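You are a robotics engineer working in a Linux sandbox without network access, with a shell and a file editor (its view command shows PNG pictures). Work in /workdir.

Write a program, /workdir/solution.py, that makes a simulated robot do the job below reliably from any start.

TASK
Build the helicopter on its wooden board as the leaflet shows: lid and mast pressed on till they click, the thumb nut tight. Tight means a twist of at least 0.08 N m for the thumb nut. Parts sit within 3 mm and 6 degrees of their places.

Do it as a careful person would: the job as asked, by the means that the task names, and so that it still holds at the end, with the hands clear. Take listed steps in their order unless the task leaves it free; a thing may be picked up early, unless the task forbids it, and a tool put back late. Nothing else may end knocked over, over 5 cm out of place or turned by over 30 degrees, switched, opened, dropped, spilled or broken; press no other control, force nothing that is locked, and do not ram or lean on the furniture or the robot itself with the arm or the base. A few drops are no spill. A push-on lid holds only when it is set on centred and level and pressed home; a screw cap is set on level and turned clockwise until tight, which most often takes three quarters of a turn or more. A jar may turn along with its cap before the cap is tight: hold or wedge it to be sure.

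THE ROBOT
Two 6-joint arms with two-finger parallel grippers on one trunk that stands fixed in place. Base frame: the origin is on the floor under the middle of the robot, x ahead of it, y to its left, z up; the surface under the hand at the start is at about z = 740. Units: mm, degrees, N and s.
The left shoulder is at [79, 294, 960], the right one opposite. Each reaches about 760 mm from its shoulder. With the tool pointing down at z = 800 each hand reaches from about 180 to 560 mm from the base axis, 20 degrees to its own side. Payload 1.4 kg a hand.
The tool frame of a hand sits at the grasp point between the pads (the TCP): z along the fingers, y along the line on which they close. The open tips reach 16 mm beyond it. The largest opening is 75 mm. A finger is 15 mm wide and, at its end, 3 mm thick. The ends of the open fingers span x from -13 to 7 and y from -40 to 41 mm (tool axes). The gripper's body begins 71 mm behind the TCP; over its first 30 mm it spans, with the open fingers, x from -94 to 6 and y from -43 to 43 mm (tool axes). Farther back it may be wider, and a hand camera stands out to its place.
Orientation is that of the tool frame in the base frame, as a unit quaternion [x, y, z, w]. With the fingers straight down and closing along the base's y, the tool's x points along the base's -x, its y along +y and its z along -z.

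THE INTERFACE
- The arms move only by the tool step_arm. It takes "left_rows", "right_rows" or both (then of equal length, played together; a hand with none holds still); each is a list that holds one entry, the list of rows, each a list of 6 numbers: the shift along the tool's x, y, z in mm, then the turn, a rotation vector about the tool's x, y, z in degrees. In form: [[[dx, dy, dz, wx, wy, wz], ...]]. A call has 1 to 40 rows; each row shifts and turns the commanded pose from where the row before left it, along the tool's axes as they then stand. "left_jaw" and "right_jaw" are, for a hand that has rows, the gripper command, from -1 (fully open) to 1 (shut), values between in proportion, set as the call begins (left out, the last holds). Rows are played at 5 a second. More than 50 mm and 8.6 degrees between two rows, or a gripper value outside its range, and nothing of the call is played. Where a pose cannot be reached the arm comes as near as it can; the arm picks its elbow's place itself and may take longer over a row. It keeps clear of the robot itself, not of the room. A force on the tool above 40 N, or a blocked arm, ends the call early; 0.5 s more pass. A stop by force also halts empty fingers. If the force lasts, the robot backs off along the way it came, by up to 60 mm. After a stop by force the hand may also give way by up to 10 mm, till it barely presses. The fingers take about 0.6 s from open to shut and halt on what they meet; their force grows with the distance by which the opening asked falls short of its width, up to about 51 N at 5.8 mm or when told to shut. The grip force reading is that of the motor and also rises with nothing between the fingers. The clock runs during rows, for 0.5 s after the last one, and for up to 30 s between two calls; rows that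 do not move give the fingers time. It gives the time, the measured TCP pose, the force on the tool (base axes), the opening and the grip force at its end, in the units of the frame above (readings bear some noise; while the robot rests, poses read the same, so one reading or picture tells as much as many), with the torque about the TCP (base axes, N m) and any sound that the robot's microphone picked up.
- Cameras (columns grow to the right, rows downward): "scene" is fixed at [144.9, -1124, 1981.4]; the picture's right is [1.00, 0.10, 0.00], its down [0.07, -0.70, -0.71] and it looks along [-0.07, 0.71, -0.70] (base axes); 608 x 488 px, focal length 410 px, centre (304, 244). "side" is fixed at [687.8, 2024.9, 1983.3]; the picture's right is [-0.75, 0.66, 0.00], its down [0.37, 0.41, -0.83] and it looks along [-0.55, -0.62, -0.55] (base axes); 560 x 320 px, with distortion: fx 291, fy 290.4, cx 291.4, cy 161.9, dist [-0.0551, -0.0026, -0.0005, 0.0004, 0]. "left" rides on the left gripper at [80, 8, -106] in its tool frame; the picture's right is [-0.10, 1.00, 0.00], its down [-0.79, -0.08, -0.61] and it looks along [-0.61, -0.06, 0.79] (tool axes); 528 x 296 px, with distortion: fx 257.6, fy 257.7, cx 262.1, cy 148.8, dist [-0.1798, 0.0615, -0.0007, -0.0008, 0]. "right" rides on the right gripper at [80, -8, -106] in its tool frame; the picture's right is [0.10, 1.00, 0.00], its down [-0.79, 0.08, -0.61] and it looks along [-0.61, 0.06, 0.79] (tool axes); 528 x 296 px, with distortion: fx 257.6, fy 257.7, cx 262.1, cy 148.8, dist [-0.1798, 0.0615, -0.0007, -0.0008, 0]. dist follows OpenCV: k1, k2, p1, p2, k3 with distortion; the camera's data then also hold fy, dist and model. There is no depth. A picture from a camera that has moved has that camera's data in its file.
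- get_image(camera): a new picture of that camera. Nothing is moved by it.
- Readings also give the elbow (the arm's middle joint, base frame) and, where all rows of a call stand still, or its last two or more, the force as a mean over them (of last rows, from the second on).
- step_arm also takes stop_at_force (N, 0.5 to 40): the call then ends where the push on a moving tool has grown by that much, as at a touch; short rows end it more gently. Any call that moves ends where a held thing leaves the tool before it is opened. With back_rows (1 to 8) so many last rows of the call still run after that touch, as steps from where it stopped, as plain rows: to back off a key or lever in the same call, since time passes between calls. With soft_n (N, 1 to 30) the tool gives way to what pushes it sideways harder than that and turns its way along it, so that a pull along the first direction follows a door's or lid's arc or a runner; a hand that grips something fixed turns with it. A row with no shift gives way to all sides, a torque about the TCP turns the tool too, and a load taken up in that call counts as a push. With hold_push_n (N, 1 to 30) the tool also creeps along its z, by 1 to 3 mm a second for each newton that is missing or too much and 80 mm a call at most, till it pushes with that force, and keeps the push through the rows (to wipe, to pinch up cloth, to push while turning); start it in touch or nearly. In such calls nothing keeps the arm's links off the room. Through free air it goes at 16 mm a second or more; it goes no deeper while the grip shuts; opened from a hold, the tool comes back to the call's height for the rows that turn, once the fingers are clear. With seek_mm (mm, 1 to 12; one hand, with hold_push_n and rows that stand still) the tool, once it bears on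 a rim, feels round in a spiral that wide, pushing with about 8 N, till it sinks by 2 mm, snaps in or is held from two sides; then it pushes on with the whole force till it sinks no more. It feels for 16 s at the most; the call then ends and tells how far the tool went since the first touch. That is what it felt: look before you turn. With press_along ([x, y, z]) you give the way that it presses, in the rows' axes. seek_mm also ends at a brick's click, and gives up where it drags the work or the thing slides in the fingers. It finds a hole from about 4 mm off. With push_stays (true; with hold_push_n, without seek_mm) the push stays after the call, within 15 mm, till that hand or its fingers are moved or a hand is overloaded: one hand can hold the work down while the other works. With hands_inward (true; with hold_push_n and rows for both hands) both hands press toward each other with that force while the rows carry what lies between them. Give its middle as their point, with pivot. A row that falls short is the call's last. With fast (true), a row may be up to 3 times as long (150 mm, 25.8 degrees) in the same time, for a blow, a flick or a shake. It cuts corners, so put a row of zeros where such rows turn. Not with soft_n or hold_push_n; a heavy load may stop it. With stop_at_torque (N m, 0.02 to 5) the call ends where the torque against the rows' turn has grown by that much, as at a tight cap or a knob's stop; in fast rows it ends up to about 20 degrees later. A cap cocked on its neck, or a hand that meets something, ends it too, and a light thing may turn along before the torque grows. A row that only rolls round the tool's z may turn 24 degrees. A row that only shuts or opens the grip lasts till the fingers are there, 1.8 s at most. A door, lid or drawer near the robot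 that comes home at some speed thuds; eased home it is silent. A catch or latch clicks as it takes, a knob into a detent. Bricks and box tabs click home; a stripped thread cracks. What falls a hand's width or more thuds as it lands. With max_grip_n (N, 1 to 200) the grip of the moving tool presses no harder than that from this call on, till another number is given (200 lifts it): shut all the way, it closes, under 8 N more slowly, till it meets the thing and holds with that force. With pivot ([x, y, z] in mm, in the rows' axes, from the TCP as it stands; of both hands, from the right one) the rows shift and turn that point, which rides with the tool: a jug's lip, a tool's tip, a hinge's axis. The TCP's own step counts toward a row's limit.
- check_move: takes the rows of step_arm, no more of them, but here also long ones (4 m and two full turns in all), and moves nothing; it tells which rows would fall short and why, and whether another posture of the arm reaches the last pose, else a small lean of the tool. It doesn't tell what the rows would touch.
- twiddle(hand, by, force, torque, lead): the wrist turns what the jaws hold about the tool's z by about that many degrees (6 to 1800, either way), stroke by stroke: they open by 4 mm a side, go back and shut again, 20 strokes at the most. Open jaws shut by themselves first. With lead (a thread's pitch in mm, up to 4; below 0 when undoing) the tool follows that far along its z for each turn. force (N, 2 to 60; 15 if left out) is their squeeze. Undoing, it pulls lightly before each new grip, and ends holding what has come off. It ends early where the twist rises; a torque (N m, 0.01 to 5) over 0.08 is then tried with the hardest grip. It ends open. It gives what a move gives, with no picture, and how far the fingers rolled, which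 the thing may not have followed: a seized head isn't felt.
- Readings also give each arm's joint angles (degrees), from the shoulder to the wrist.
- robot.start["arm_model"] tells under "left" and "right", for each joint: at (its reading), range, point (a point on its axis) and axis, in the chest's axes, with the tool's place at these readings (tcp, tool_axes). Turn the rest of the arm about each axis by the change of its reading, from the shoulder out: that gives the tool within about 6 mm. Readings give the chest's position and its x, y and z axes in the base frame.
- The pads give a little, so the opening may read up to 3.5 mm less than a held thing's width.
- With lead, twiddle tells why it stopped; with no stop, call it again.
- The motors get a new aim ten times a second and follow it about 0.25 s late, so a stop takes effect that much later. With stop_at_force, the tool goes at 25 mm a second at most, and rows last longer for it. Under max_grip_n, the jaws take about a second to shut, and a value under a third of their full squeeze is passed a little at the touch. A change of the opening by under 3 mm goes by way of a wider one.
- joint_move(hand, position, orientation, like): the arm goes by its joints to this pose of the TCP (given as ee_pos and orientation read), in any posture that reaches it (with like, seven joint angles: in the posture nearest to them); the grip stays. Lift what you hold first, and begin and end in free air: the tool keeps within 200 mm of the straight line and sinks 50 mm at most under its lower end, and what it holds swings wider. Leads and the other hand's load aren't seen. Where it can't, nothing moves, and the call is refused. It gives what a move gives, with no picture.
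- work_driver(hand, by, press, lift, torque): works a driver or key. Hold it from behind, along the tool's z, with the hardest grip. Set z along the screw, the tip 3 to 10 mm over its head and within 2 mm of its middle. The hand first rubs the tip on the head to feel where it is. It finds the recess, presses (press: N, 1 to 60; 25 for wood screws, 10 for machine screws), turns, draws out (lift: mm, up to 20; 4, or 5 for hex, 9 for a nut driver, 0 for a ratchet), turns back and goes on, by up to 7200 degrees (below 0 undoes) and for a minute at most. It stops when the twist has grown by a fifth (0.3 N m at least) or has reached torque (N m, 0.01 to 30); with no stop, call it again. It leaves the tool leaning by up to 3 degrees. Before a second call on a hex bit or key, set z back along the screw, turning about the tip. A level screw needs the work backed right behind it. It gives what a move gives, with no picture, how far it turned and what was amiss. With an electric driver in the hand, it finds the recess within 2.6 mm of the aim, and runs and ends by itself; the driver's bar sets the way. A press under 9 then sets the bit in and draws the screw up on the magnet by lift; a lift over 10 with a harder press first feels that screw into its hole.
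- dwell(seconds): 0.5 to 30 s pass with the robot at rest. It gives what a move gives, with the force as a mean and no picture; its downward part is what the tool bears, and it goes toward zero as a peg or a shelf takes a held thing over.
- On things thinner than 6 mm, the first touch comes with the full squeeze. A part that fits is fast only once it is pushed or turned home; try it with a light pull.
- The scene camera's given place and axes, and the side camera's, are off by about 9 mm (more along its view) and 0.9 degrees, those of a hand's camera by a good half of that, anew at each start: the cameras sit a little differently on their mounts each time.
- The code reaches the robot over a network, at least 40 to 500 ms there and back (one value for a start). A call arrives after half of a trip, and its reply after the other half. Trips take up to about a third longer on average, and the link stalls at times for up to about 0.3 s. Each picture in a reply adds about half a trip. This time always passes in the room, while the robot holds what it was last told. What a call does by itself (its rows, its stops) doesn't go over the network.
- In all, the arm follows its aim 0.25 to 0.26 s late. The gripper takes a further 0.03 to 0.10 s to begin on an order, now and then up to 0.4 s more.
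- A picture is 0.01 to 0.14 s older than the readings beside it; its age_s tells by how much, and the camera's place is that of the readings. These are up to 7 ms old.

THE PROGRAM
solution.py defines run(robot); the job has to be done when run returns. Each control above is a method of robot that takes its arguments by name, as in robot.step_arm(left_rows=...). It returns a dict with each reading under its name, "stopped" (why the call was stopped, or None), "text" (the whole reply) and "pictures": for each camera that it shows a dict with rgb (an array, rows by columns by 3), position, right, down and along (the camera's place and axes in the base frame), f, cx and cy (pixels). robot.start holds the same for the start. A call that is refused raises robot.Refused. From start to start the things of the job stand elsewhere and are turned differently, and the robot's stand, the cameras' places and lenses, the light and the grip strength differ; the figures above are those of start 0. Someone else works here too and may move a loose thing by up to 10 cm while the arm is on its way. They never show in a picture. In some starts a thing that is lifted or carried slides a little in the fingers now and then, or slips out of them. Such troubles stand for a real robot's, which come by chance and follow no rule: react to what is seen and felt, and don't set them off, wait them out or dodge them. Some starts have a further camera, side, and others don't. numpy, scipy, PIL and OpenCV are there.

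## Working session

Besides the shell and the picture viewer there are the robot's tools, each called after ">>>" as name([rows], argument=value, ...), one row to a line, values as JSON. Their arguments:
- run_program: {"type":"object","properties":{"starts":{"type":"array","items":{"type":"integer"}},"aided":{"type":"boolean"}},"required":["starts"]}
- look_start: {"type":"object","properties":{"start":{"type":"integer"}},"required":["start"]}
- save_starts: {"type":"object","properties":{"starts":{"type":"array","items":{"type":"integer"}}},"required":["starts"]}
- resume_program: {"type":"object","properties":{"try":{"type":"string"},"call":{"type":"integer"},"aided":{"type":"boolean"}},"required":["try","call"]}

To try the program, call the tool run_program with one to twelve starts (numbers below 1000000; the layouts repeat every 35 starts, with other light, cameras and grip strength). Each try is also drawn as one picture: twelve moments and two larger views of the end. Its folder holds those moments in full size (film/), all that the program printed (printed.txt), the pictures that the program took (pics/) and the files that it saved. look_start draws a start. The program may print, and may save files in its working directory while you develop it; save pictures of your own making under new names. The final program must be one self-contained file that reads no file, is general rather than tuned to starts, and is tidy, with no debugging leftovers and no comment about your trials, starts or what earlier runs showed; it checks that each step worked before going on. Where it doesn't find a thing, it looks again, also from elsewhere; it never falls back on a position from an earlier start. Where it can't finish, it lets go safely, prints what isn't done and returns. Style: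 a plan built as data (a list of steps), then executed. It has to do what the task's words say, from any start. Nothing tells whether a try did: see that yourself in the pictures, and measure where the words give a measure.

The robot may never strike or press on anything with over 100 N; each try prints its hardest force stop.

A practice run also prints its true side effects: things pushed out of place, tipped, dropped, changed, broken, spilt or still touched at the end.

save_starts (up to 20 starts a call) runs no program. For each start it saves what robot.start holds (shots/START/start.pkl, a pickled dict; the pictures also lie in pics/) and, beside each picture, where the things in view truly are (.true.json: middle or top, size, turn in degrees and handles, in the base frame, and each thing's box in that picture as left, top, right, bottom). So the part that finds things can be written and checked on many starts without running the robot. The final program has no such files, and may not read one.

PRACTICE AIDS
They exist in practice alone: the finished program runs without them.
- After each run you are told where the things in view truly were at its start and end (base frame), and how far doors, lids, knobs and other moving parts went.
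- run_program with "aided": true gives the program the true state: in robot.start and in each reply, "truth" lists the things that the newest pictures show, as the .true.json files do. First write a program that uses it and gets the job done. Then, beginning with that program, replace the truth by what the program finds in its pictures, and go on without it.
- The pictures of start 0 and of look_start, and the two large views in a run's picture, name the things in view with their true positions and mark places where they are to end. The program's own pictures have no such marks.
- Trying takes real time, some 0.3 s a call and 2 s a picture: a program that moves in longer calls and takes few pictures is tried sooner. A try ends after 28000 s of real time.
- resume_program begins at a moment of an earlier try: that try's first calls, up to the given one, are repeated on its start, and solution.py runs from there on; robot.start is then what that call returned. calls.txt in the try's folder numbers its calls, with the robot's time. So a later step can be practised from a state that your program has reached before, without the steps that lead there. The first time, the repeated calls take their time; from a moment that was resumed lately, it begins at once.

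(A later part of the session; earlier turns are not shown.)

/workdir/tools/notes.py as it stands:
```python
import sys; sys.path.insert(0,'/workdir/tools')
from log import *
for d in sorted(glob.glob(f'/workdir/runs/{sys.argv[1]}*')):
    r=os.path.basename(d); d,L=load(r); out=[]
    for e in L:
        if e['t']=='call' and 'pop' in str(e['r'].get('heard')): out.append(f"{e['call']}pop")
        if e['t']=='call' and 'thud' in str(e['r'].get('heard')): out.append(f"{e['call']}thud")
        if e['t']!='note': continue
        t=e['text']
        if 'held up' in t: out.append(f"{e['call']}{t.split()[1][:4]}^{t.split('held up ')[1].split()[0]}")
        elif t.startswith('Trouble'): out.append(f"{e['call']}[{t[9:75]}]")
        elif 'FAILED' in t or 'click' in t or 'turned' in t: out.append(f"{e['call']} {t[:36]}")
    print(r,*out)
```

```bash
cd /workdir; cat src/i_route.py src/f_world.py
```

```text
# ---------------------------------------------------------------- choosing grasps

APPROACH, HOVER = 45.0, 22.0  # how far from a grasp, and from a first touch, travel ends
TIGHT = 1.6

# How an arm holds a thing: the tool's pose on it, the width there, the axis in the tool about which it may roll,
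# and whether that is firm enough for fitting; then by how much it is turned in its place, and how far it is let slide.
Hold = collections.namedtuple("Hold", "cost arm grasp width spindle firm spin drop", defaults=(0, 0))


def crowding(room):
    return np.inf if room < TIGHT else (max(7 - room, 0) / 4) ** 2


def cheapest(bounds, extra, tries=400):
    """The index with the least bound plus extra cost, and that sum; the extra is worked out only where it can matter."""
    best = np.inf, None
    for flat_index in np.argsort(bounds, axis=None)[:tries]:
        index = np.unravel_index(flat_index, bounds.shape)
        if bounds[index] >= best[0] - 0.25:
            break
        best = min(best, (bounds[index] + extra(*index), index), key=lambda pair: pair[0])
    return best


class Options:
    """What each grasp of one arm on a thing costs, at the places where the thing is or may be."""

    def __init__(self, bench, arm, thing, step, goal, afresh=False, coming=()):
        self.arm, self.thing, self.step, self.kind = arm, thing, step, thing.kind
        self.fixtures, self.goals = bench.fixtures(thing) + list(coming), np.array(thing.kind.twins(goal))
        self.tower = [(shape, T) for shape, T in self.fixtures if T[2, 3] > TABLE + 95]
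        self.giver = None if afresh else bench.holding(thing)
        if self.giver is arm:
            self.grasps, self.width, self.spindle, self.firm = (np.array([v]) for v in (inv(thing.local), *arm.hold[3:6]))
            self.cost, self.taking = np.zeros((2, 1))
        else:
            kind = thing.kind
            self.grasps, self.width, self.spindle, self.firm, self.cost = kind.grasps, kind.width, kind.spindle, kind.firm, kind.cost
            self.taking = self.strain(thing.T, 0 if self.giver else thing.lift) + self.shunned(thing.T)
        self.fitting = np.where(self.firm, [self.strain(T, step.depth + HOVER) + self.lean(T) + self.shunned(T) for T in self.goals], np.inf)
        for name in ("take_room", "fit_room", "takers", "fitters"):
            setattr(self, name, functools.lru_cache(None)(getattr(self, name)))

    def lean(self, T):
        return (1 + (T @ self.grasps)[:, 2, 2]) * 3

    def shunned(self, T):
        """A cost for grasps that would put the tool near a pose at which it has failed before."""
        tools = T @ self.grasps
        return sum(4 * np.exp(-(((tools - failed)[:, :3] * (3, 3, 3, 0.025)) ** 2).sum((1, 2))) for failed in self.arm.failures)

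    def strain(self, T, lift, which=slice(None)):
        """The strain of the grasps with the thing at a pose or a stack of them, on the way in, and lifted."""
        tools = T[..., None, :, :] @ self.grasps[which]
        cost = self.arm.strain(tools)
        good = np.isfinite(cost)
        others = [tools[good] @ pose(-APPROACH * UP), pose(lift * UP) @ tools[good]]
        cost[good] = np.max([cost[good], *(0.5 * self.arm.strain(other) for other in others)], axis=0)
        return cost

    def own_room(self, g):
        return 0.0 if self.giver is self.arm else self.kind.grasp_room(g)

    def way_room(self, T, g, slack, obstacles):
        room = 7.0
        for d in (0, 15, APPROACH):
            if room >= TIGHT:
                room = self.arm.room_at(backed(T @ self.grasps[g], d), self.width[g] + slack, obstacles, reach=room)
        return room

    def take_room(self, g):
        if self.giver is self.arm or self.own_room(g):
            return self.own_room(g)
        if self.giver:
            return crowding(self.way_room(self.thing.T, g, PICK_SLACK, self.fixtures + self.giver.bodies()[:5]) - 2)
        return self.place_room(self.thing.T, g)

    def place_room(self, T, g):
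        """The cost of a grasp at a place away from the board; the arm should pass the mast and the rotors with room to spare."""
        cost, tool, room = crowding(self.way_room(T, g, PICK_SLACK, self.fixtures)), T @ self.grasps[g], 40.0
        if self.tower and np.isfinite(cost):
            for near in (tool, backed(tool, APPROACH), raised(tool, 50), raised(tool, 110)):
                room = clearance(gripper(near, self.width[g]) + self.arm.links(np.nan_to_num(self.arm.tool.roughly_for(near))), self.tower, room)
        return cost + ((40 - room) / 8) ** 2

    def fit_room(self, twin, g):
        """The cost of putting the thing in its place, and from how high above it the jaws let it slide down."""
        best, T = (np.inf, 0), self.goals[twin]
        entering = raised(T, self.step.depth) @ self.grasps[g]
        if not self.own_room(g) and self.arm.room_at(entering, self.width[g], self.fixtures, reach=2) >= TIGHT:
            for drop in (0, 3, 6, 9, 12, 16, 20, 25, 30):
                if drop <= self.step.drop and drop / 12 < best[0]:
                    best = min(best, (drop / 12 + crowding(self.way_room(raised(T, drop), g, RELEASE_SLACK, self.fixtures)), drop))
        return best

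    def hold(self, cost, g, *fitting):
        return Hold(cost, self.arm, self.grasps[g], self.width[g], self.spindle[g], self.firm[g], *fitting)

    def direct(self):
        """The best grasp that serves both for taking the thing and for fitting it."""
        cost, index = cheapest(self.fitting + self.taking + self.cost,
                               lambda twin, g: self.take_room(g) + (self.fit_room(twin, g)[0] if np.isfinite(self.take_room(g)) else 0), 3000)
        return self.hold(cost, index[1], index[0] * (self.kind.period or 15), self.fit_room(*index)[1]) if index else None

    def shortlist(self, bounds, extra, count=24, apart=0.19):
        """These options, some of their best grasps that differ well from each other, and the costs of those."""
        chosen, wanted = {}, np.isfinite(bounds)
        for g in np.argsort(bounds):
            if wanted[g] and len(chosen) < count and np.isfinite(extra(g)):
                chosen[g] = bounds[g] + extra(g)
                wanted &= np.abs((self.grasps - self.grasps[g])[:, :3] * (1, 1, 1, 0.02)).max((1, 2)) > apart
        return self, np.array(list(chosen), int), np.array(list(chosen.values()))

    def takers(self):
        return self.shortlist(self.taking + self.cost, self.take_room, *(() if self.kind.stands else (80, 0.33)))

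    def fitters(self):
        return self.shortlist(self.fitting.min(0) + self.cost, lambda g: self.fit_room(self.fitting[:, g].argmin(), g)[0])

    def carriers(self):
        """Grasps from which the thing can be passed on."""
        mixed = np.random.default_rng(0).random(len(self.cost))
        askew = np.abs(self.spindle[:, 2]) if not self.kind.stands else 0
        return self.shortlist(np.where(askew < 0.6, self.cost / 4 + mixed, np.inf), self.own_room, 48, 0.45)


def table_places(bench, thing, coming):
    """Free places on the table, within the spread of the things as they stood at first."""
    corner, cell = np.array([-100.0, -1000.0]), 4.0
    free = np.ones((500, 350), np.uint8)
    for shape, T in bench.fixtures(thing) + list(coming):
        cv2.fillConvexPoly(free, cv2.convexHull(((apply(T, shape.corners)[:, :2] - corner) / cell).astype(np.int32)), 0)
    room = cell * cv2.distanceTransform(free, cv2.DIST_L2, 5)
    (x0, y0), (x1, y1) = np.clip(bench.spread + [[22], [-22]], (215, -560), (560, 560))
    places = np.array([flat(x, y, TABLE, yaw) for x in np.arange(x0, x1, 30) for y in np.arange(y0, y1, 35)
                       for yaw in range(0, thing.kind.period or 1, 15)])
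    outline = np.c_[thing.shape.skin[::8], np.ones(len(thing.shape.skin[::8]))]
    u, v = ((places[:, :2] @ outline.T - corner[:, None]) / cell).astype(int).transpose(1, 0, 2)
    return places[room[v, u].min(1) > 28]


def air_places():
    turns = Rotation.random(250, random_state=0).as_matrix()
    return np.array([pose((x, y, z), R) @ pose((-45, 0, -60)) for x, y, z in ((270, 0, 930), (330, 0, 1000), (250, 0, 1040)) for R in turns])


@functools.lru_cache(None)
def hands_apart(grasp, width, other_grasp, other_width):
    """The room between two hands on one thing, also while one of them comes or goes."""
    A, B = (np.frombuffer(g).reshape(4, 4) for g in (grasp, other_grasp))
    room = 20.0
    for a, b in ((0, 0), (0, 25), (25, 0)):
        if room > 12:
            room = clearance(gripper(backed(A, a), width + PICK_SLACK), gripper(backed(B, b), other_width + PICK_SLACK), room)
    return room


def relay_bounds(givers, takers, places):
    """The least cost for each place, each grasp of a first shortlist and each of a second."""
    (first, a, a_cost), (second, b, b_cost) = givers, takers
    lift = 25 * first.kind.stands
    bounds = (first.strain(places, lift, a) + a_cost)[:, :, None] + (second.strain(places, lift, b) + b_cost)[:, None] + 4
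    if not first.kind.stands:
        for i, j in np.argwhere(np.isfinite(bounds).any(0)):
            room = hands_apart(first.grasps[a[i]].tobytes(), first.width[a[i]], second.grasps[b[j]].tobytes(), second.width[b[j]])
            bounds[:, i, j] += crowding(room - 13)
    return bounds


def relay(givers, takers, places):
    """From two shortlists: the best grasp of a first arm, a place to bring the thing to, and the grasp that takes it on there."""
    (first, a, _), (second, b, _) = givers, takers

    @functools.lru_cache(None)
    def room(options, place, g):
        return options.place_room(places[place], g)

    def extra(place, i, j):
        cost = room(first, place, a[i]) + room(second, place, b[j])
        if np.isfinite(cost) and not first.kind.stands:
            tool = places[place] @ first.grasps[a[i]]
            giver = gripper(tool, first.width[a[i]]) + first.arm.links(first.arm.tool.roughly_for(tool))
            cost += crowding(second.way_room(places[place], b[j], PICK_SLACK, giver) - 5)
        return cost

    cost, index = cheapest(relay_bounds(givers, takers, places), extra, 3000)
    return index and (first.hold(cost, a[index[1]]), places[index[0]], second.hold(cost, b[index[2]]))


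def leading_to(options, takers, places):
    """A shortlist of grasps from which one of another shortlist can take over."""
    _, grasps, costs = options.carriers()
    costs = relay_bounds((options, grasps, costs), takers, places).min((0, 2), initial=np.inf)
    best = np.argsort(costs)[:min(14, np.isfinite(costs).sum())]
    return options, grasps[best], costs[best]


def next_move(bench, thing, step, goal, coming=()):
    """The grasp with which the thing goes on; unless it goes straight to its goal, also where and how it is taken over.
    The coming bodies are those that will have been built up before it goes there."""
    options = [Options(bench, arm, thing, step, goal) for arm in bench.arms]
    giver, stands = bench.holding(thing), thing.kind.stands
    afresh = {o: Options(bench, o.arm, thing, step, goal, True, coming) if o.arm is giver or coming else o for o in options}
    direct = [(afresh[o] if coming else o).direct() for o in options if not (giver and (coming or stands and giver is not o.arm))]
    moves = [(hold._replace(cost=hold.cost - 4 * (hold.arm is giver)), None, None) for hold in direct if hold]
    if min((hold.cost for hold, *_ in moves), default=np.inf) > 8 + 20 * thing.relays:
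        places = table_places(bench, thing, coming) if stands else air_places()
        pairs = [(a, b) for a in options for b in options if giver in (None, a.arm) and (stands or a is not b)]
        onward = {o: afresh[o].fitters() for o in options}
        for _ in range(3):
            moves += filter(None, [relay(a.takers(), onward[b], places) for a, b in pairs])
            if moves:
                break
            onward = {a: afresh[a].carriers() if stands else leading_to(afresh[a], onward[b], places) for a, b in (options, options[::-1])}
    if not moves:
        raise Trouble(f"no grasp of the {thing.name} is within reach")
    return min(moves, key=lambda move: move[0].cost)


# ---------------------------------------------------------------- estimation

STATES = 200


class Room:
    """The root of all frames. It keeps the covariance of their errors, as a Kalman filter does."""
    T = np.eye(4)

    def __init__(self):
        self.room, self.frames, self.P = self, [], np.zeros((STATES, STATES))

    def slope(self):
        return np.zeros((6, STATES))

    def enrol(self, frame, count):
        first = sum(len(f.slots) for f in self.frames)
        self.frames.append(frame)
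        return np.arange(first, first + count)

    def mix(self, slots, rows, noise=0.0):
        """Makes the errors in the slots a linear mix of all errors, and adds fresh noise to them."""
        self.P[slots] = rows @ self.P
        self.P[:, slots] = self.P @ rows.T
        self.P[np.ix_(slots, slots)] += noise


class Frame:
    """An estimated pose that rides on another."""

    def __init__(self, parent, local, sigma):
        self.room = parent.room
        self.slots = self.room.enrol(self, len(sigma))
        self.put(parent, local, sigma)

    @property
    def T(self):
        return self.parent.T @ self.local

    def put(self, parent, local, sigma):
        self.parent, self.local = parent, local
        self.room.mix(self.slots, np.zeros((len(sigma), STATES)), np.diag(np.square(sigma)))

    def own_slope(self):
        return np.eye(6)

    def slope(self):
        """The frame's step, in its own axes, for each of the errors."""
        H = carry(self.local) @ self.parent.slope()
        H[:, self.slots] += self.own_slope()
        return H

    def correct(self, step):
        self.local = self.local @ step_of(step)

    def seen_from(self, other):
        T = inv(other.T) @ self.T
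        return T, self.slope() - carry(T) @ other.slope()

    def doubt(self, other):
        H = self.seen_from(other)[1]
        return H @ self.room.P @ H.T

    def ride(self, parent):
        """Stays where it is, and from now on moves with the new parent."""
        self.local, H = self.seen_from(parent)
        self.parent = parent
        self.room.mix(self.slots, H)

    def rename(self, twin):
        """Takes for its frame another one in which it looks the same."""
        self.room.mix(self.slots, carry(twin) @ np.eye(STATES)[self.slots])
        self.local = self.local @ twin

    def loosen(self, sigma, about=np.eye(4)):
        """Allows that it has moved a little, in the axes of a pose within its own frame."""
        C = carry(inv(about)) * sigma
        self.room.P[np.ix_(self.slots, self.slots)] += C @ C.T

    def unroll(self, degrees, point, axis):
        """Allows that it has turned a little about an axis within its own frame."""
        step = degrees * np.r_[np.radians(np.cross(point, axis)), axis]
        self.room.P[np.ix_(self.slots, self.slots)] += np.outer(step, step)

    def observe(self, other, T, info, pull=0.0):
        """Takes in what is known, in information form, of its step from the pose T within the other frame."""
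        P, done = self.room.P, np.zeros(STATES)
        for _ in range(2):
            now, H = self.seen_from(other)
            gain = P @ H.T @ np.linalg.inv(np.eye(6) + info @ H @ P @ H.T)
            step = gain @ (pull + info @ (H @ done - gap(T, now))) - done
            for frame in self.room.frames:
                frame.correct(step[frame.slots])
            done += step
        P = P - gain @ info @ H @ P
        self.room.P = (P + P.T) / 2

    def pin(self, other, T, sigma, about=np.eye(4)):
        """Takes in that it lies at T within the other frame, so closely in the axes of a pose within its own."""
        C = carry(about) / np.array(sigma)[:, None]
        self.observe(other, T, C.T @ C)


class Tool(Frame):
    """Where a tool truly is. The readings miss the joints' zeros, their sag, and play that changes as the arm moves."""
    ZEROS, SAG = (1, 1, 1, 3, 3, 3), (0.3, 0.3, 2, 2)
    PLAY = np.array([0.15, 0.08, 0.08, 0.15, 0.2, 0.2, 0.4, 0.4, 0.4, 0.1, 0.1, 0.1])

    def __init__(self, room, chain, q):
        self.chain, self.q, self.errors = chain, q, np.zeros(22)
        self.foot = pose(chain.point[0])
        base = Frame(room, self.foot, (8, 8, 6, 0.6, 0.6, 0.1))
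        super().__init__(base, self.model(q), np.r_[self.ZEROS, self.SAG, self.PLAY])

    def bend(self, q):
        """By how much the joints differ from their readings."""
        return self.errors[:6] + np.r_[0, self.errors[6:10], 0] * self.chain.weight(q) + self.errors[10:16]

    def model(self, q):
        return inv(self.foot) @ self.chain.forward(q + self.bend(q)) @ step_of(self.errors[16:])

    def own_slope(self):
        J = self.chain.jacobian(self.q + self.bend(self.q))
        return np.c_[J, (J * self.chain.weight(self.q))[:, 1:5], J, np.eye(6)]

    def correct(self, step):
        self.errors += step
        self.local = self.model(self.q)

    def read(self, q, jolt=0.0):
        change = np.abs(q - self.q)
        keep = np.full(12, np.exp(-change.max() / 15 - jolt))
        keep[0] *= np.exp(-change[0] / 0.7)
        slots = self.slots[10:]
        self.room.mix(slots, keep[:, None] * np.eye(STATES)[slots], np.diag((1 - keep ** 2) * self.PLAY ** 2))
        self.errors[10:] *= keep
        self.q, self.local = q, self.model(q)

    def at(self, q):
        return self.parent.T @ self.model(q)

    def roughly_for(self, T):
        """About the joint readings that put the tool at a pose, or at each of a stack of poses."""
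        return self.chain.inverse(self.foot @ inv(self.parent.T) @ T @ inv(step_of(self.errors[16:]))) - self.errors[:6]

    def readings_for(self, T):
        true = self.roughly_for(T) + self.errors[:6]
        return true if np.isnan(true).any() else true - self.bend(true - self.bend(true))


class Thing(Frame):
    def __init__(self, room, name):
        super().__init__(room, np.eye(4), np.zeros(6))
        self.name, self.kind, self.shape = name, KINDS[name], KINDS[name].shape
        self.known = self.built = False
        self.guided = False  # whether it is in its guide, but not yet home
        self.oriented, self.relays, self.fittings = True, 0, 0
        self.match = 0.0  # the best that it has matched a picture since it was last missed
        self.lift = 25.0 if self.kind.stands else 35.0  # how far it is lifted straight up

    def lies_at(self, T, mm, degrees):
        """It stands upright on the table, about there."""
        self.put(self.room, T, (mm, mm, 0.15, 0.1, 0.1, degrees if self.kind.period else 0))
        self.known, self.guided = True, False

    def take_in(self, camera, fit):
        keep = np.r_[np.ones(5), self.kind.shows_turn]
        self.observe(camera, fit.expected, fit.info * np.outer(keep, keep), fit.pull * keep)
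        self.match = max(self.match, fit.match)
```

```bash
cd /workdir; cat src/d_parts.py src/a_geom.py; cat tools/hook.py
```

```text
# ---------------------------------------------------------------- the gripper

# Slices of a finger: tool z, x of its far edge, y of its inner and of its outer face. Its near face is at x = 5.5.
FINGER = [(16.4, -5.2, 0.0, 2.5), (2.5, -20.8, 0.5, 5.1), (-9.8, -30.8, 1.05, 7.4), (-27.5, -45.0, 1.7, 14.9),
          (-39.5, -55.0, 2.1, 20.0), (-51.5, -80.0, 2.4, 24.7), (-58.0, -86.0, 3.1, 24.7)]
PAD = np.array([0.0, 0.0, 10.0])
WIDEST = 75.0
PICK_SLACK, RELEASE_SLACK = 14.0, 7.0  # how much wider than a thing the jaws open
HOUSING = Shape([], [box(110, 96, -90, -64, -44), drum(36, -170, -90, -44, n=10), box(50, 50, -135, -85, -80),
                     apply(pose((86, 0, -114), turn((0, -38, 0))), box(28, 52, -14, 14)), rod(9, (-14, 0, -131), (80, 0, -116), n=6)], skin=9.0)


@functools.lru_cache(None)
def jaws(opening):
    solids, lines = [box(92, opening + 50, -72, -58, -40.5)], []
    for side in (1, -1):
        slices = [np.array([(x, side * (y + opening / 2), z) for x, y in ((5.5, inner), (5.5, outer), (far, outer), (far, inner))])
                  for z, far, inner, outer in FINGER]
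        solids += [np.vstack(slices[:3]), np.vstack(slices[2:5]), np.vstack(slices[4:])]
        for a, b in zip(slices[:5], slices[1:]):
            lines += [(np.array([a[1], b[1]]), X), (np.array([a[3], b[3]]), -side * Y)]
        lines += [(slices[0][:2], X), (slices[0][[0, 3]], -side * Y)]
    return Shape([], solids, lines[:], spacing=0.8, skin=4.0)


def gripper(T, opening):
    return [(jaws(round(opening)), T), (HOUSING, T)]


# ---------------------------------------------------------------- the kit

BOARD_TOP, CRADLE_FLOOR = 20.0, 42.0
PEG_RADIUS = 22.7


def board_shape():
    t, top, outer, pocket = BOARD_TOP, 49.4, (56.7, 66.6), (46.0, 56.3)
    lines = [(rect(*size, z), UP) for size, z in ((pocket, top), (outer, top), (outer, t), (pocket, CRADLE_FLOOR))]
    lines += [(np.array(line), UP) for line in zip(rect(*outer, t), rect(*outer, top))]
    circles = [(ring(12, t, x, y), UP) for x, y, _ in rect(158.5, 158.5, 0)]
    return Shape([box(220, 220, 4, t)], walls(outer, pocket, t, top) + [box(*outer, t, CRADLE_FLOOR)], lines, circles, skin=6.0)


def walls(outer, inner, z0, z1):
    (a, b), (c, d) = outer, inner
    return ([box((a - c) / 2, b, z0, z1, s * (a + c) / 4) for s in (1, -1)]
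            + [box(a, (b - d) / 2, z0, z1, 0, s * (b + d) / 4) for s in (1, -1)])


def fuselage_shape(shoulder=38.0, top=43.5, a=50.0, b=40.0, c=44.8, d=34.5, t=2.4, divider=43.0):
    lines = [(rect(a, b, top), UP), (rect(c, d, top), UP), (rect(a, b, shoulder), UP)]
    lines += [(np.array([(x, -d / 2, divider), (x, d / 2, divider)]), UP) for x in (t / 2, -t / 2)]
    return Shape([box(56, 46, 0, shoulder)], walls((a, b), (c, d), shoulder, top) + [box(t, d, shoulder, divider)], lines)


def lid_shape(top=21.7, side=6.7, radius=PEG_RADIUS, peg=34.5, middle_side=7.9, middle=33.4):
    pegs = [apply(flat(0, 0, 0, 45 + 90 * k), box(side, side, top, peg, radius)) for k in range(4)]
    return Shape([box(56, 46, 0.6, top), box(middle_side, middle_side, top, middle)] + pegs)


def leg_shape(side=14.0, hole=7.2, neck_w=8.0, neck_x=13.0, z0=87.2, z1=95.7, r=2.7, knee_x=24.8, knee_z=91.3,
              ankle_x=88.5, ankle_z=5.0, foot_x=89.0, foot_r=7.8, foot_z=3.5):
    knee = (knee_x, 0, knee_z)
    return Shape([box(side, side, 82, 98), box(neck_x - side / 2, neck_w, z0, z1, (neck_x + side / 2) / 2),
                  drum(foot_r, 0, foot_z, foot_x, n=16), rod(r, (neck_x, 0, knee_z), knee), rod(r, knee, (ankle_x, 0, ankle_z))],
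                 [], [(rect(hole, hole, 98), UP), (rect(hole, hole, 82), -UP)])


def holder_shape(base=13.3):
    return Shape([box(30, 160, base, 82, -3.4), box(68.5, 160, 0, base, -4.2)],
                 [box(6.5, 6.5, 82, 94, 0, y) for y in HOLDER_PEGS], skin=5.0)


def mast_shapes(side=20.2, z0=16.0, z1=18.3, boss=13.5, z2=31.7, r=3.95, top=123.7):
    """The mast, and its foot alone."""
    socket, disc = box(side, side, 0, z0), drum(29, z0, z1, n=32)
    return Shape([socket, disc, drum(boss, z1, z2), drum(r, z2, top, n=12)]), Shape([socket], [disc], spacing=0.7)


def ring_shape(r, height, hole):
    return Shape([drum(r, 0.3, height - 0.4)], [], [(ring(hole, height - 0.4), UP), (ring(hole, 0.3), -UP)])


def panel_shape(t=3.2, r=12.0, hole=4.35, cells=83.2):
    return Shape([box(90, 90, 0, t), drum(r, t, 16)], [], [(ring(hole, 16), UP), (rect(cells, cells, t), UP)])


def rotor_shape(pitch, r=12.2, hole=4.1, z=8.0, w0=3.0, x1=23.0, w1=4.5, x2=41.0, w2=16.5, x3=75.0, w3=14.5, w4=5.5):
    chords = [np.array([(x, w, z + pitch * w), (x, -w, z - pitch * w)]) for x, w in ((r, w0), (x1, w1), (x2, w2), (x3, w3), (150, w4))]
    blades, lines = [], [(ring(hole, 16), UP), (ring(hole, 0), -UP)]
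    for half in (chords, [c * (-1, -1, 1) for c in chords]):
        for a, b in zip(half, half[1:]):
            blades.append(np.vstack([a, b, a - 0.2 * UP, b - 0.2 * UP]))
            lines += [(np.array(line), side * UP) for line in zip(a, b) for side in (1, -1)]
        lines += [(chord, side * UP) for chord in half[3:] for side in (1, -1)]
    return Shape([drum(r, 0, 16)], blades, lines)


def sites(point, width, headings, cost=0.0, axis=UP):
    """Places for the pads: their middle, the line on which they close, the width there, a cost, and the axis if it is round there."""
    across = unit(np.cross(Y, axis))
    return [(np.array(point, float), turn(h * axis) @ across, width, cost, axis * (len(headings) > 1)) for h in headings]


def dots(xs, ys, z):
    return np.array([(x, y, z) for x in xs for y in ys], float)


class Kind:
    """A sort of part: its shape, its colours, the turn after which it looks the same (0: round), and its grasps.
    The points of its first colour lie in a ring. Grasps for carrying are not firm enough for fitting."""

    def __init__(self, shape, marks, period, grips=(), carrying=(), lying=(), socket=0.0, lookalikes=(), showing=0.5, shows_turn=True):
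        self.shape, self.marks, self.period, self.socket = shape, marks, period, socket
        self.stands, self.rests = not lying, [pose(-(shape.corners @ R[2]).min() * UP, R) for R in lying or [np.eye(3)]]
        self.lookalikes, self.showing, self.shows_turn = lookalikes, showing, shows_turn and period > 0
        top = np.flatnonzero(shape.sharp & (np.maximum(shape.face_a[:, 2], shape.face_b[:, 2]) > 0.4))
        top = top[~shape.hides(1e4 * UP, shape.P[top], -0.15) | (len(marks) == 0)]
        self.probes = np.random.default_rng(0).permutation(top)[:48]  # edge points that show from above
        rows = []
        for number, (point, closing, width, cost, axis) in enumerate([*grips, *carrying]):
            first = unit(np.cross(closing, np.cross(closing, UP + 1e-3 * X)))
            for side, angle in itertools.product((1, -1), np.arange(0, 360, 4)):
                z = turn(angle * closing) @ first
                R = np.c_[np.cross(side * closing, z), side * closing, z]
                rows.append((pose(point - R @ PAD, R), width, cost, axis @ R, number < len(grips)))
        if rows:
            self.grasps, self.width, self.cost, self.spindle, self.firm = map(np.array, zip(*rows))

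    @functools.lru_cache(None)
    def grasp_room(self, g):
        """No cost if nothing but the pads touches the part in a grasp, else an endless one."""
        body, grasp, width = [(self.shape, np.eye(4))], self.grasps[g], self.width[g]
        clear = (clearance(gripper(grasp, width + 4), body, 2) > 1
                 and all(clearance(gripper(backed(grasp, d), width + PICK_SLACK), body, 4) > 3 for d in (0, 12, 28)))
        return 0.0 if clear else np.inf

    def twins(self, T):
        """The poses in which the part looks as it does at T."""
        return [T @ flat(0, 0, 0, yaw) for yaw in range(0, 360, self.period or 15)]


def rod_sites():
    knee, down = np.array([24.8, 0, 91.3]), unit((63.7, 0, -86.3))
    around = range(0, 180, 15)
    return sum((sites(knee + s * down, 5.4, around, 1.5 + s / 40, down) for s in (12, 30, 55, 80)), [])


AROUND = range(0, 180, 12)
HOLDER_PEGS = (-57.75, -19.25, 19.25, 57.75)
MAST, MAST_FOOT = mast_shapes()
SHEET_UP = unit((130, 0, 267))
ROTOR_SITES = sites((0, 0, 10.5), 24, range(54, 127, 12)) + sites((0, 0, 19), 24, range(-48, 49, 12), 2.0)
KINDS = {
    "board": Kind(board_shape(), [("wood", ring(70, 20, n=8)), ("wood", rect(190, 190, 20))], 180,
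                  lookalikes=[flat(0, 0, 0, 90)], showing=0.7),
    "holder": Kind(holder_shape(), [("wood", ring(12, 35, n=8)), ("wood", dots((-12, 4), (-70, -38, 0, 38, 70), 45))], 360),
    "leaflet": Kind(Shape([], [np.vstack([rect(190, 440, 0, 85), rect(30, 440, 280, 135)])], skin=20.0), [], 360),
    "fuselage": Kind(fuselage_shape(), [("dim", ring(11, 42, n=8)), ("pale", ring(46, 0, n=8))], 180,
                     sites((0, 0, 22), 46, [90]) + sites((0, 0, 22), 56, [0], 0.4)),
    "cell": Kind(Shape([box(19, 32, 0, 50)]), [("green", ring(5, 48, n=4)), ("green", box(13, 26, 4, 47))], 180,
                 sites((0, 0, 41), 32, [90]) + sites((0, 0, 41), 19, [0]), sites((0, 10, 45), 19, [0], 3) + sites((0, -10, 45), 19, [0], 3)),
    "lid": Kind(lid_shape(), [("light", ring(14, 22, n=8)), ("pale", ring(46, 0, n=8))], 180,
                sites((0, 0, 12), 46, [90]) + sites((0, 0, 12), 56, [0], 0.4)),
    "leg": Kind(leg_shape(), [], 360, sites((0, 0, 92.5), 14, [90]), rod_sites(),
                lying=[turn((roll, 0, 0)) @ turn((0, -45, 0)) for roll in range(-90, 91, 45)], socket=82.0),
    "mast": Kind(MAST, [("dark", ring(22, 18, n=8)), ("pale", ring(45, 0, n=8))], 90, sites((0, 0, 78), 8, AROUND), shows_turn=False),
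    **{f"{colour} rotor": Kind(rotor_shape(pitch), [(colour, ring(8, 15, n=6)), (colour, dots((-135, -90, 90, 135), [0], 8)),
                                                    ("dark", dots((-55, 55), [0], 8))], 180, ROTOR_SITES)
       for colour, pitch in (("red", 0.2), ("blue", -0.2))},
    "spacer": Kind(ring_shape(10, 16, 4.2), [("yellow", ring(7, 15, n=6))], 0, sites((0, 0, 10.5), 20, AROUND)),
    "panel": Kind(panel_shape(), [("orange", ring(30, 3, n=8)), ("dark", ring(6, 15, n=4))], 90, sites((0, 0, 15), 24, AROUND)),
    "nut": Kind(ring_shape(13.7, 14, 4.3), [("light", ring(9, 14, n=6)), ("dim", dots([0], [0], 13)), ("pale", ring(24, 0, n=8))], 0,
                sites((0, 0, 10.5), 28, AROUND), sites((0, 0, 14), 28, AROUND, 1.5)),
}


@functools.lru_cache(None)
def rack(pegs):
    """The holder as it looks with legs on its pegs at these y."""
    holder, leg = KINDS["holder"], KINDS["leg"]
    solids = [s.points for s in holder.shape.solids[:2]] + [s.points + y * Y for y in pegs for s in leg.shape.solids]
    ends = [("dark", np.vstack([dots([0], pegs, 90), dots([89], pegs, 2)]))] if pegs else []
    return Kind(Shape(solids, skin=20.0), holder.marks + ends, 360)


import collections
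import contextlib
import copy
import functools
import itertools

import cv2
import numpy as np
from scipy.sparse.csgraph import dijkstra
from scipy.spatial import ConvexHull
from scipy.spatial.transform import Rotation

# ---------------------------------------------------------------- geometry

DOWN = np.diag([-1.0, 1.0, -1.0])
X, Y, UP = np.eye(3)
TABLE = 740.0


def turn(vec):
    """Rotation matrix of a rotation vector in degrees."""
    return cv2.Rodrigues(np.radians(np.asarray(vec, float)))[0]


def turn_of(R):
    """Rotation vector in degrees of a rotation matrix."""
    return np.degrees(Rotation.from_matrix(R[:3, :3]).as_rotvec())


def pose(p=(0, 0, 0), R=None):
    T = np.eye(4)
    T[:3, 3] = p
    if R is not None:
        T[:3, :3] = R
    return T


def flat(x, y, z, yaw=0.0):
    return pose((x, y, z), turn((0, 0, yaw)))


def inv(T):
    return pose(-T[:3, :3].T @ T[:3, 3], T[:3, :3].T)


def apply(T, P):
    return np.asarray(P, float) @ T[:3, :3].T + T[:3, 3]


def step_of(d):
    """Pose of a shift and a turn, six numbers in mm and degrees."""
    return pose(d[:3], turn(d[3:]))


def gap(A, B):
    """The six numbers that lead from pose A to pose B, in A's axes."""
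    D = inv(A) @ B
    return np.r_[D[:3, 3], turn_of(D)]


def carry(T):
    """Turns a small step of a frame into that of the frame which rides on it at T."""
    back = T[:3, :3].T
    return np.block([[back, back @ np.radians(np.cross(np.eye(3), T[:3, 3])).T], [np.zeros((3, 3)), back]])


def shifted(T, d):
    return pose(T[:3, 3] + d, T[:3, :3])


def raised(T, height):
    return shifted(T, height * UP)


def backed(T, distance):
    return shifted(T, -distance * T[:3, 2])


def blend(A, B, s):
    return pose(A[:3, 3] + s * (B[:3, 3] - A[:3, 3]), A[:3, :3] @ turn(s * gap(A, B)[3:]))


def yaw_of(T):
    return np.degrees(np.arctan2(T[1, 0] - T[0, 1], T[0, 0] + T[1, 1]))


def tilt_of(T):
    return np.degrees(np.arccos(np.clip(T[2, 2], -1, 1)))


def wrap(angle, period=360.0):
    return (angle + period / 2) % period - period / 2


def unit(v):
    v = np.asarray(v, float)
    return v / np.maximum(np.linalg.norm(v, axis=-1, keepdims=True), 1e-12)


def norm(v):
    return float(np.linalg.norm(v))


# ================= development hook =================
import pickle, os, time
_NAMES={'fuselage':'fuselage','flight cell':'cell','landing leg':'leg','red rotor':'red rotor','blue rotor':'blue rotor','mast spacer':'spacer','solar panel':'panel','fuselage lid':'lid','rotor mast':'mast','thumb nut':'nut','leg holder':'holder','build board':'board'}
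class _D: said=[]; done=[]; calls=0; pics=0; truth=[]; f=None; bench=None; clock=0; start=None
def _log(**k):
    pickle.dump(dict(k,call=_D.calls,clock=_D.clock),_D.f); _D.f.flush()
class _Robot:
    def __init__(s,r,start): s.r=r; s.start=start; s.Refused=r.Refused
    def __getattr__(s,n):
        def call(**k):
            if _D.calls-_D.calls0>CAP: raise SystemExit('cap')
            out=getattr(s.r,n)(**k); _D.calls+=1
            if 'truth' in out: _D.truth=out['truth']
            _D.clock=out.get('clock',_D.clock)
            if n=='get_image': _D.pics+=1; _log(t='image',n=_D.pics,hand=k['camera'],truth=out.get('truth'),p={a:b for a,b in out['pictures'][k['camera']].items() if a!='rgb'})
            else: _log(t='call',name=n,k=k,r={a:b for a,b in out.items() if a not in('pictures','truth')},aims={a.hand:a.command for a in _D.bench.arms} if _D.bench else None)
            return out
        return call
def _snap(b): return dict(things=[(t.name,t.T,t in b.placed(),t.built) for t in b.things],arms=[(a.tool.T,a.camera.T,a.opening,a.q,a.tool.errors.copy()) for a in b.arms])
_Fit=Fit
class Fit(_Fit):
    def __init__(s,view,shape,expected,doubt,*a,**k):
        _Fit.__init__(s,view,shape,expected,doubt,*a,**k); s.exp=expected; s.sigma=np.sqrt(np.abs(np.diag(doubt))); _D.fit=s
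_fit=Bench.fit
def _fit2(b,arm,thing,*a,**k):
    out=_fit(b,arm,thing,*a,**k); f=_D.fit
    if f.seen: _log(t='fit',hand=arm.hand,i=b.things.index(thing),name=thing.name,ok=out,match=f.match,seen=f.seen,surprise=getattr(f,'surprise',0),step=gap(f.exp,f.T),sigma=f.sigma,rel=inv(arm.view.T)@f.T,n=arm.shot)
    return out
Bench.fit=_fit2
_picture=Arm.picture
def _picture2(a):
    v=_picture(a); a.shot=_D.pics; return v
Arm.picture=_picture2
_study=Bench.study
def _study2(b,arm,*w):
    out=_study(b,arm,*w); _log(t='look',hand=arm.hand,n=arm.shot,wanted=[b.things.index(t) for t in w],out=out,**_snap(b)); return out
Bench.study=_study2
def _true(t):
    n=_NAMES.get(t['name']); T=flat(*t['centre'][:2],TABLE,t['yaw'])
    return n,T@{'leg':flat(-43.5,0,0),'board':flat(0,0,0,90),'holder':flat(0,-3.7,0,-90)}.get(n,np.eye(4))
def _save(b,k):
    fr=b.room.frames
    pickle.dump(dict(P=b.room.P,frames=[(fr.index(f.parent) if f.parent is not b.room else -1,f.local,{n:getattr(f,n) for n in('errors','q','known','built','match','oriented','relays') if hasattr(f,n)}) for f in fr],
        arms=[((a.command,a.lead),a.opening,b.things.index(a.load) if a.load else None,a.hold and tuple(a.hold._replace(arm=None))) for a in b.arms],foot=b.spread,sounds=dict(b.sounds),calls=_D.calls,step=k,clock=_D.clock,
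        start={n:v for n,v in _D.start.items() if n!='truth'},extra={n:v for n,v in vars(b).items() if n.startswith('memo')}),open(f'state{k}.pkl','wb'))
def _restore(b,s):
    fr=b.room.frames; b.room.P=s['P']; b.spread=s['foot']; b.sounds.update(s.get('sounds',{'snap':2})); vars(b).update(s['extra'])
    for f,(p,local,d) in zip(fr,s['frames']): f.parent=fr[p] if p>=0 else b.room; f.local=local; vars(f).update(d)
    for a,(aim,o,l,w) in zip(b.arms,s['arms']): (a.command,a.lead),a.opening,a.load,a.hold=aim,o,None if l is None else b.things[l],None if l is None else Hold(*w)._replace(arm=a)
_next_move=next_move
def next_move(b,thing,*a):
    t=time.process_time(); hold,place,after=_next_move(b,thing,*a)
    _log(t='note',text=f"plan {thing.name} {hold.arm.hand} cost {hold.cost:.1f} drop {hold.drop} tilt {180-tilt_of(thing.T@hold.grasp):.0f} pad {apply(hold.grasp,PAD).round()} relay {None if place is None else place[:3,3].round()} cpu {time.process_time()-t:.0f}")
    return hold,place,after
_print=print
def print(*a):
    _log(t='note',text=' '.join(map(str,a))); _D.said.append(' '.join(map(str,a)))
_miss=Fitting.miss
def _miss2(s):
    m=_miss(s)
    if getattr(s,'_last',None)!=(_D.calls): _log(t='miss',m=m); s._last=_D.calls
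    return m
Fitting.miss=_miss2
_slook=Screwing.look
def _slook2(s):
    h=_slook(s); _log(t='nut',h=h,lean=s.lean,span=np.ptp(s.headings),hand=s.arm.hand); return h
Screwing.look=_slook2
_carry_out=carry_out; _survey=survey; _run=run
def carry_out(b,action,step):
    k=([i for i,x in enumerate(ASSEMBLY) if x is step]+[15])[0]
    if action is lay_out: return bool(RESUME) or _carry_out(b,action,step)
    if k<_D.first: return True
    _save(b,k)
    if k>=LAST: return False
    ok=_carry_out(b,action,step); print(k,step.part,'ok' if ok else 'FAILED',f't={_D.clock:.0f} pics={_D.pics} cpu={time.process_time():.0f}'); _D.done.append(k if ok else -k)
    return ok
def survey(b):
    _D.bench=b
    if _D.state: _restore(b,_D.state)
    else:
        _survey(b); print('surveyed',_D.calls,f'cpu {time.process_time():.0f}',*[f'{t.name[:4]} {t.match:.2f}' for t in b.things if t.kind.marks]); _log(t='survey',**_snap(b))
_accept=accept
def accept(b,arm,name,T,fit):
    _accept(b,arm,name,T,fit); _log(t='accept',name=name,T=T,match=fit.match,n=arm.shot)
def run(robot):
    _D.f=open('log.pkl','wb'); _D.state=pickle.load(open(RESUME,'rb')) if RESUME else None
    _D.first=_D.state['step'] if RESUME else 0; _D.calls0=_D.calls=_D.state['calls'] if RESUME else 0
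    _D.start=_D.state['start'] if RESUME else robot.start; _D.truth=robot.start.get('truth',[])
    pickle.dump({'start':{n:v for n,v in _D.start.items() if n!='truth'}},open('start.pkl','wb'))
    try: _run(_Robot(robot,_D.start))
    except SystemExit: print('CAP reached')
    _print(f"last step {_D.done[-1:]} calls {_D.calls} pics {_D.pics} t {_D.clock:.0f} cpu {time.process_time():.0f} troubles {sum('Trouble' in s for s in _D.said)} held {sum('held up' in s for s in _D.said)} {dict(_D.bench.sounds)} | {_D.said[-1]}")
```

```bash
cd /workdir; sed -n '/^def orient/,/^# Where/p' old/src_019/j_find.py; cat tools/fake.py; cat tools/dry.sh tmp/drysum.py; cat tools/ed.py; python tools/notes.py 018 2>/dev/null | grep -i -E "trouble|held|click|^[0-9]+ *$|start" | cut -c1-150 | head -60
```

```text
def orient(bench, mast):
    """Finds how the mast's square socket is turned, which shows only from low down."""
    socket = apply(mast.T, (0, 0, 8))
    for arm in sorted(bench.arms, key=lambda arm: -arm.outward * socket[1]):
        if bench.watch(arm, socket, [mast], np.zeros(3), [], (150, 185, 225, 275, 340), (8, 14, 20, 26)):
            if not bench.look(arm, mast)[0]:
                mast.match = 0.0
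                return
            arm.view.T, screens = arm.camera.T, bench.screens(arm, mast, arm.tool.T, arm.opening)
            poses = [mast.T @ flat(0, 0, 0, yaw) for yaw in range(-45, 45, 9)]
            fits = [Fit(arm.view, MAST_FOOT, T, np.diag([0.5, 0.5, 0.5, 0.3, 0.3, 4]) ** 2, screens, T) for T in poses]
            mast.rename(flat(0, 0, 0, yaw_of(inv(mast.T) @ max(fits, key=lambda fit: fit.match).T)))
            mast.loosen((0, 0, 0, 0, 0, 4))
            mast.oriented = True
            return
    mast.oriented = True


# Where a left tool stands to look over its half of the table: x, y, z, heading, and lean away from the shoulder.
"""Kinematic dry run of the planner on the saved layouts."""
import sys; sys.path.insert(0,'/workdir/tools')
import dev
from dev import *
LAY=pickle.load(open('/workdir/tmp/lay.pkl','rb'))
class Fake:
    def __init__(s,st):
        s.start=st; s.T={h:reading(st,h) for h in('left','right')}; s.w={h:75. for h in s.T}; s.calls=0; s.rows=0; s.pics=0; s.hold={}
    def step_arm(s,**k):
        s.calls+=1; r={'stopped':None,'heard':'snap'}
        for h in s.T:
            for row in k.get(h+'_rows',[[]])[0]:
                assert norm(row[:3])<=50 and norm(row[3:])<=8.6,row
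                s.T[h]=s.T[h]@step_of(np.array(row)); s.rows+=1
            if h+'_jaw' in k: s.w[h]=max((1-k[h+'_jaw'])*37.5,s.hold.get(h,0) if k[h+'_jaw']>0.99 else 0)
            r.update({h+'_ee_pos':s.T[h][:3,3],h+'_orientation':Rotation.from_matrix(s.T[h][:3,:3]).as_quat(),h+'_gripper_width':s.w[h],h+'_ft_force':[0,0,0]})
        return r
def look(self,arm,*w): arm.robot.pics+=1; return [True]*len(w)
dev.Bench.look=look
_take=dev.take
def take(bench,hold,thing):
    hold.arm.robot.hold[hold.arm.hand]=hold.width; _take(bench,hold,thing)
dev.take=take
_nm=dev.next_move
def nm(bench,thing,step,goal,coming=()):
    t=time.time(); hold,place,after=_nm(bench,thing,step,goal,coming)
    if coming and place is None: return hold,place,after
    held=bench.holding(thing) is hold.arm
    tilt=180-tilt_of(thing.T@hold.grasp) if not bench.holding(thing) else 180-tilt_of(goal@hold.grasp)
    if not held or place is not None:
        print(f"{hold.arm.hand[0].upper()}{hold.cost:.1f}t{tilt:.0f}"+(f"d{hold.drop}" if hold.drop else '')+(f"@{apply(hold.grasp,PAD)[2]:.0f}" if thing.name=='leg' or 'rotor' in thing.name else '')+('>relay' if place is not None else '')+(f"[{time.time()-t:.0f}s]" if time.time()-t>5 else ''),end=' ',flush=True)
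    return hold,place,after
dev.next_move=nm
_path=dev.Bench.path
def why(b,arm,T,opening):
    q=arm.tool.readings_for(T); load=[(arm.load.shape,T@arm.load.local)] if arm.load else []
    mine=dict(zip(['jaws','hous','upper','fore','wrist','load'],gripper(T,opening)+arm.links(q)+load))
    obs=dict(zip([t.name+str(i) for i,t in enumerate(b.resting())],b.fixtures())); obs.update(zip(['ojaws','ohous','oupper','ofore','owrist','oload'],b.other(arm).bodies())); obs['trunk']=(TRUNK,np.eye(4))
    return [f'{i}-{j} {c:.0f}' for i,x in mine.items() for j,y in obs.items() if (j!='trunk' or i not in('upper','fore')) and (c:=clearance([x],[y]))<10],f'margin {arm.chain.margin(q):.0f}'
def path(b,arm,T,opening,spare=18.):
    p=_path(b,arm,T,opening,spare)
    if p is None and spare<18: print('\n   nopath',arm.hand,arm.tool.T[:3,3].round(),why(b,arm,arm.tool.T,opening),'->',T[:3,3].round(),why(b,arm,T,opening))
    return p
dev.Bench.path=path
def setup(s):
    r=Fake(start(s)); b=Bench(r)
    for n,T in LAY[s]:
        if n=='leg': continue
        t=next(t for t in b.things if t.name==n and not t.known); t.lies_at(T,1,1); t.match=1
    y=b.board.T[1,3]+30; P=np.vstack([apply(t.T,t.shape.corners) for t in b.resting()])
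    b.leaflet.lies_at(flat(P[np.abs(P[:,1]-y)<230,0].max()+25,y,TABLE),0,0)
    b.note_spread()
    for a in b.arms: b.park(a)
    return r,b
if __name__=='__main__':
  for s in map(int,sys.argv[1:]):
    t0=time.time(); r,b=setup(s); print(f'\n#{s} board',b.board.T[:2,3],end=' ')
    for action,step in PLAN[:-1]:
        print('|',step.part[:4] if action is build else '',end=' ')
        try:
            for k in range(5):
                if action(b,step): break
            else: raise Trouble('loop')
        except Trouble as e:
            print('FAIL',e,end=' ')
            if action is not build: continue
            spare=[t for t in b.things if t.name==step.part and not t.built]; t=next((t for t in spare if b.holding(t)),spare[0])
            for a in b.arms:
                a.load=None; q=a.tool.readings_for(a.home); a.command=r.T[a.hand]=a.chain.forward(q); a.tool.read(q)
            t.put(next(x for x in b.things if x.name==step.base),step.at,np.zeros(6)+.1); t.built=t.known=True
    print(f'calls {r.calls} rows {r.rows} pics {r.pics} cpu {time.time()-t0:.0f}')
cd /workdir; export OMP_NUM_THREADS=1 OPENBLAS_NUM_THREADS=1
exec nice python tools/fake.py "$@" > tmp/dry_a.txt 2>&1; echo > tmp/dry_b.txt
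import re
t=open('/workdir/tmp/dry_a.txt').read()+open('/workdir/tmp/dry_b.txt').read()
for blk in sorted(t.split('\n#')[1:],key=lambda b:int(b.split()[0])):
    parts=blk.split('|'); out=[]
    for k,p in enumerate(parts[1:]):
        costs=[float(x) for x in re.findall(r'[LR](-?\d+\.\d)t',p)]
        if 'FAIL' in p or 'nopath' in p or (k<4 and p.strip()) or ('relay' in p and 'leg' not in p) or (costs and max(costs)>(22 if 'leg' in p else 6)) or p.count('relay')>2: out.append(f'{k-4}:'+' '.join(p.split())[:230])
    print(parts[0].strip().replace('board ',''),'legrelays',sum(p.count('relay') for p in parts if 'leg' in p),*out,re.findall(r'cpu \d+',blk))
def sub(path, a, b, n=1):
    path='/workdir/'+path; s=open(path).read()
    assert a in s, (path,a)
    open(path,'w').write(s.replace(a,b) if n==0 else s.replace(a,b,n))
def between(path, a, b, new):
    """replace from start of a up to (not including) b; b=None: to the end"""
    path='/workdir/'+path; s=open(path).read()
    i=s.index(a); j=len(s) if b is None else s.index(b,i+1)
    open(path,'w').write(s[:i]+new+s[j:])
018_start35 221leg^10.0 239leg^10.5 254leg^10.7 268leg^11.4 365leg^13.7 380leg^11.2 396leg^11.0
018_start37 218leg^11.4 316leg^11.3 329leg^10.7 352leg^11.5 698pop 803[the right arm is held back by 12 mm.]
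018_start38 241leg^10.9 258leg^10.8 271leg^11.0 286leg^11.7 350leg^11.9 366leg^13.3 380leg^13.7 393leg^11.6 408leg^13.5 410[the leg does not go in.] 4
018_start39 54[no grasp of the nut is within reach.] 54[no grasp of the nut is within reach.] 54[no grasp of the nut is within reach.] 54[no grasp of 
018_start44 54[the spacer is not in the jaws, which stand at 0.0 mm.] 244leg^10.4 348leg^9.8 368leg^10.5 388leg^9.9 453leg^11.3 465leg^11.4 851pop
018_start47 111[no grasp of the cell is within reach.] 111[no grasp of the cell is within reach.] 111[no grasp of the cell is within reach.] 111[no gr
018_start59 93[the right arm was stopped: row 2 (row 2: the arm would meet the ot] 286leg^10.1 300leg^10.2 320leg^10.9 381leg^10.1 481pop 492 The mast
018_start64 874pop
```

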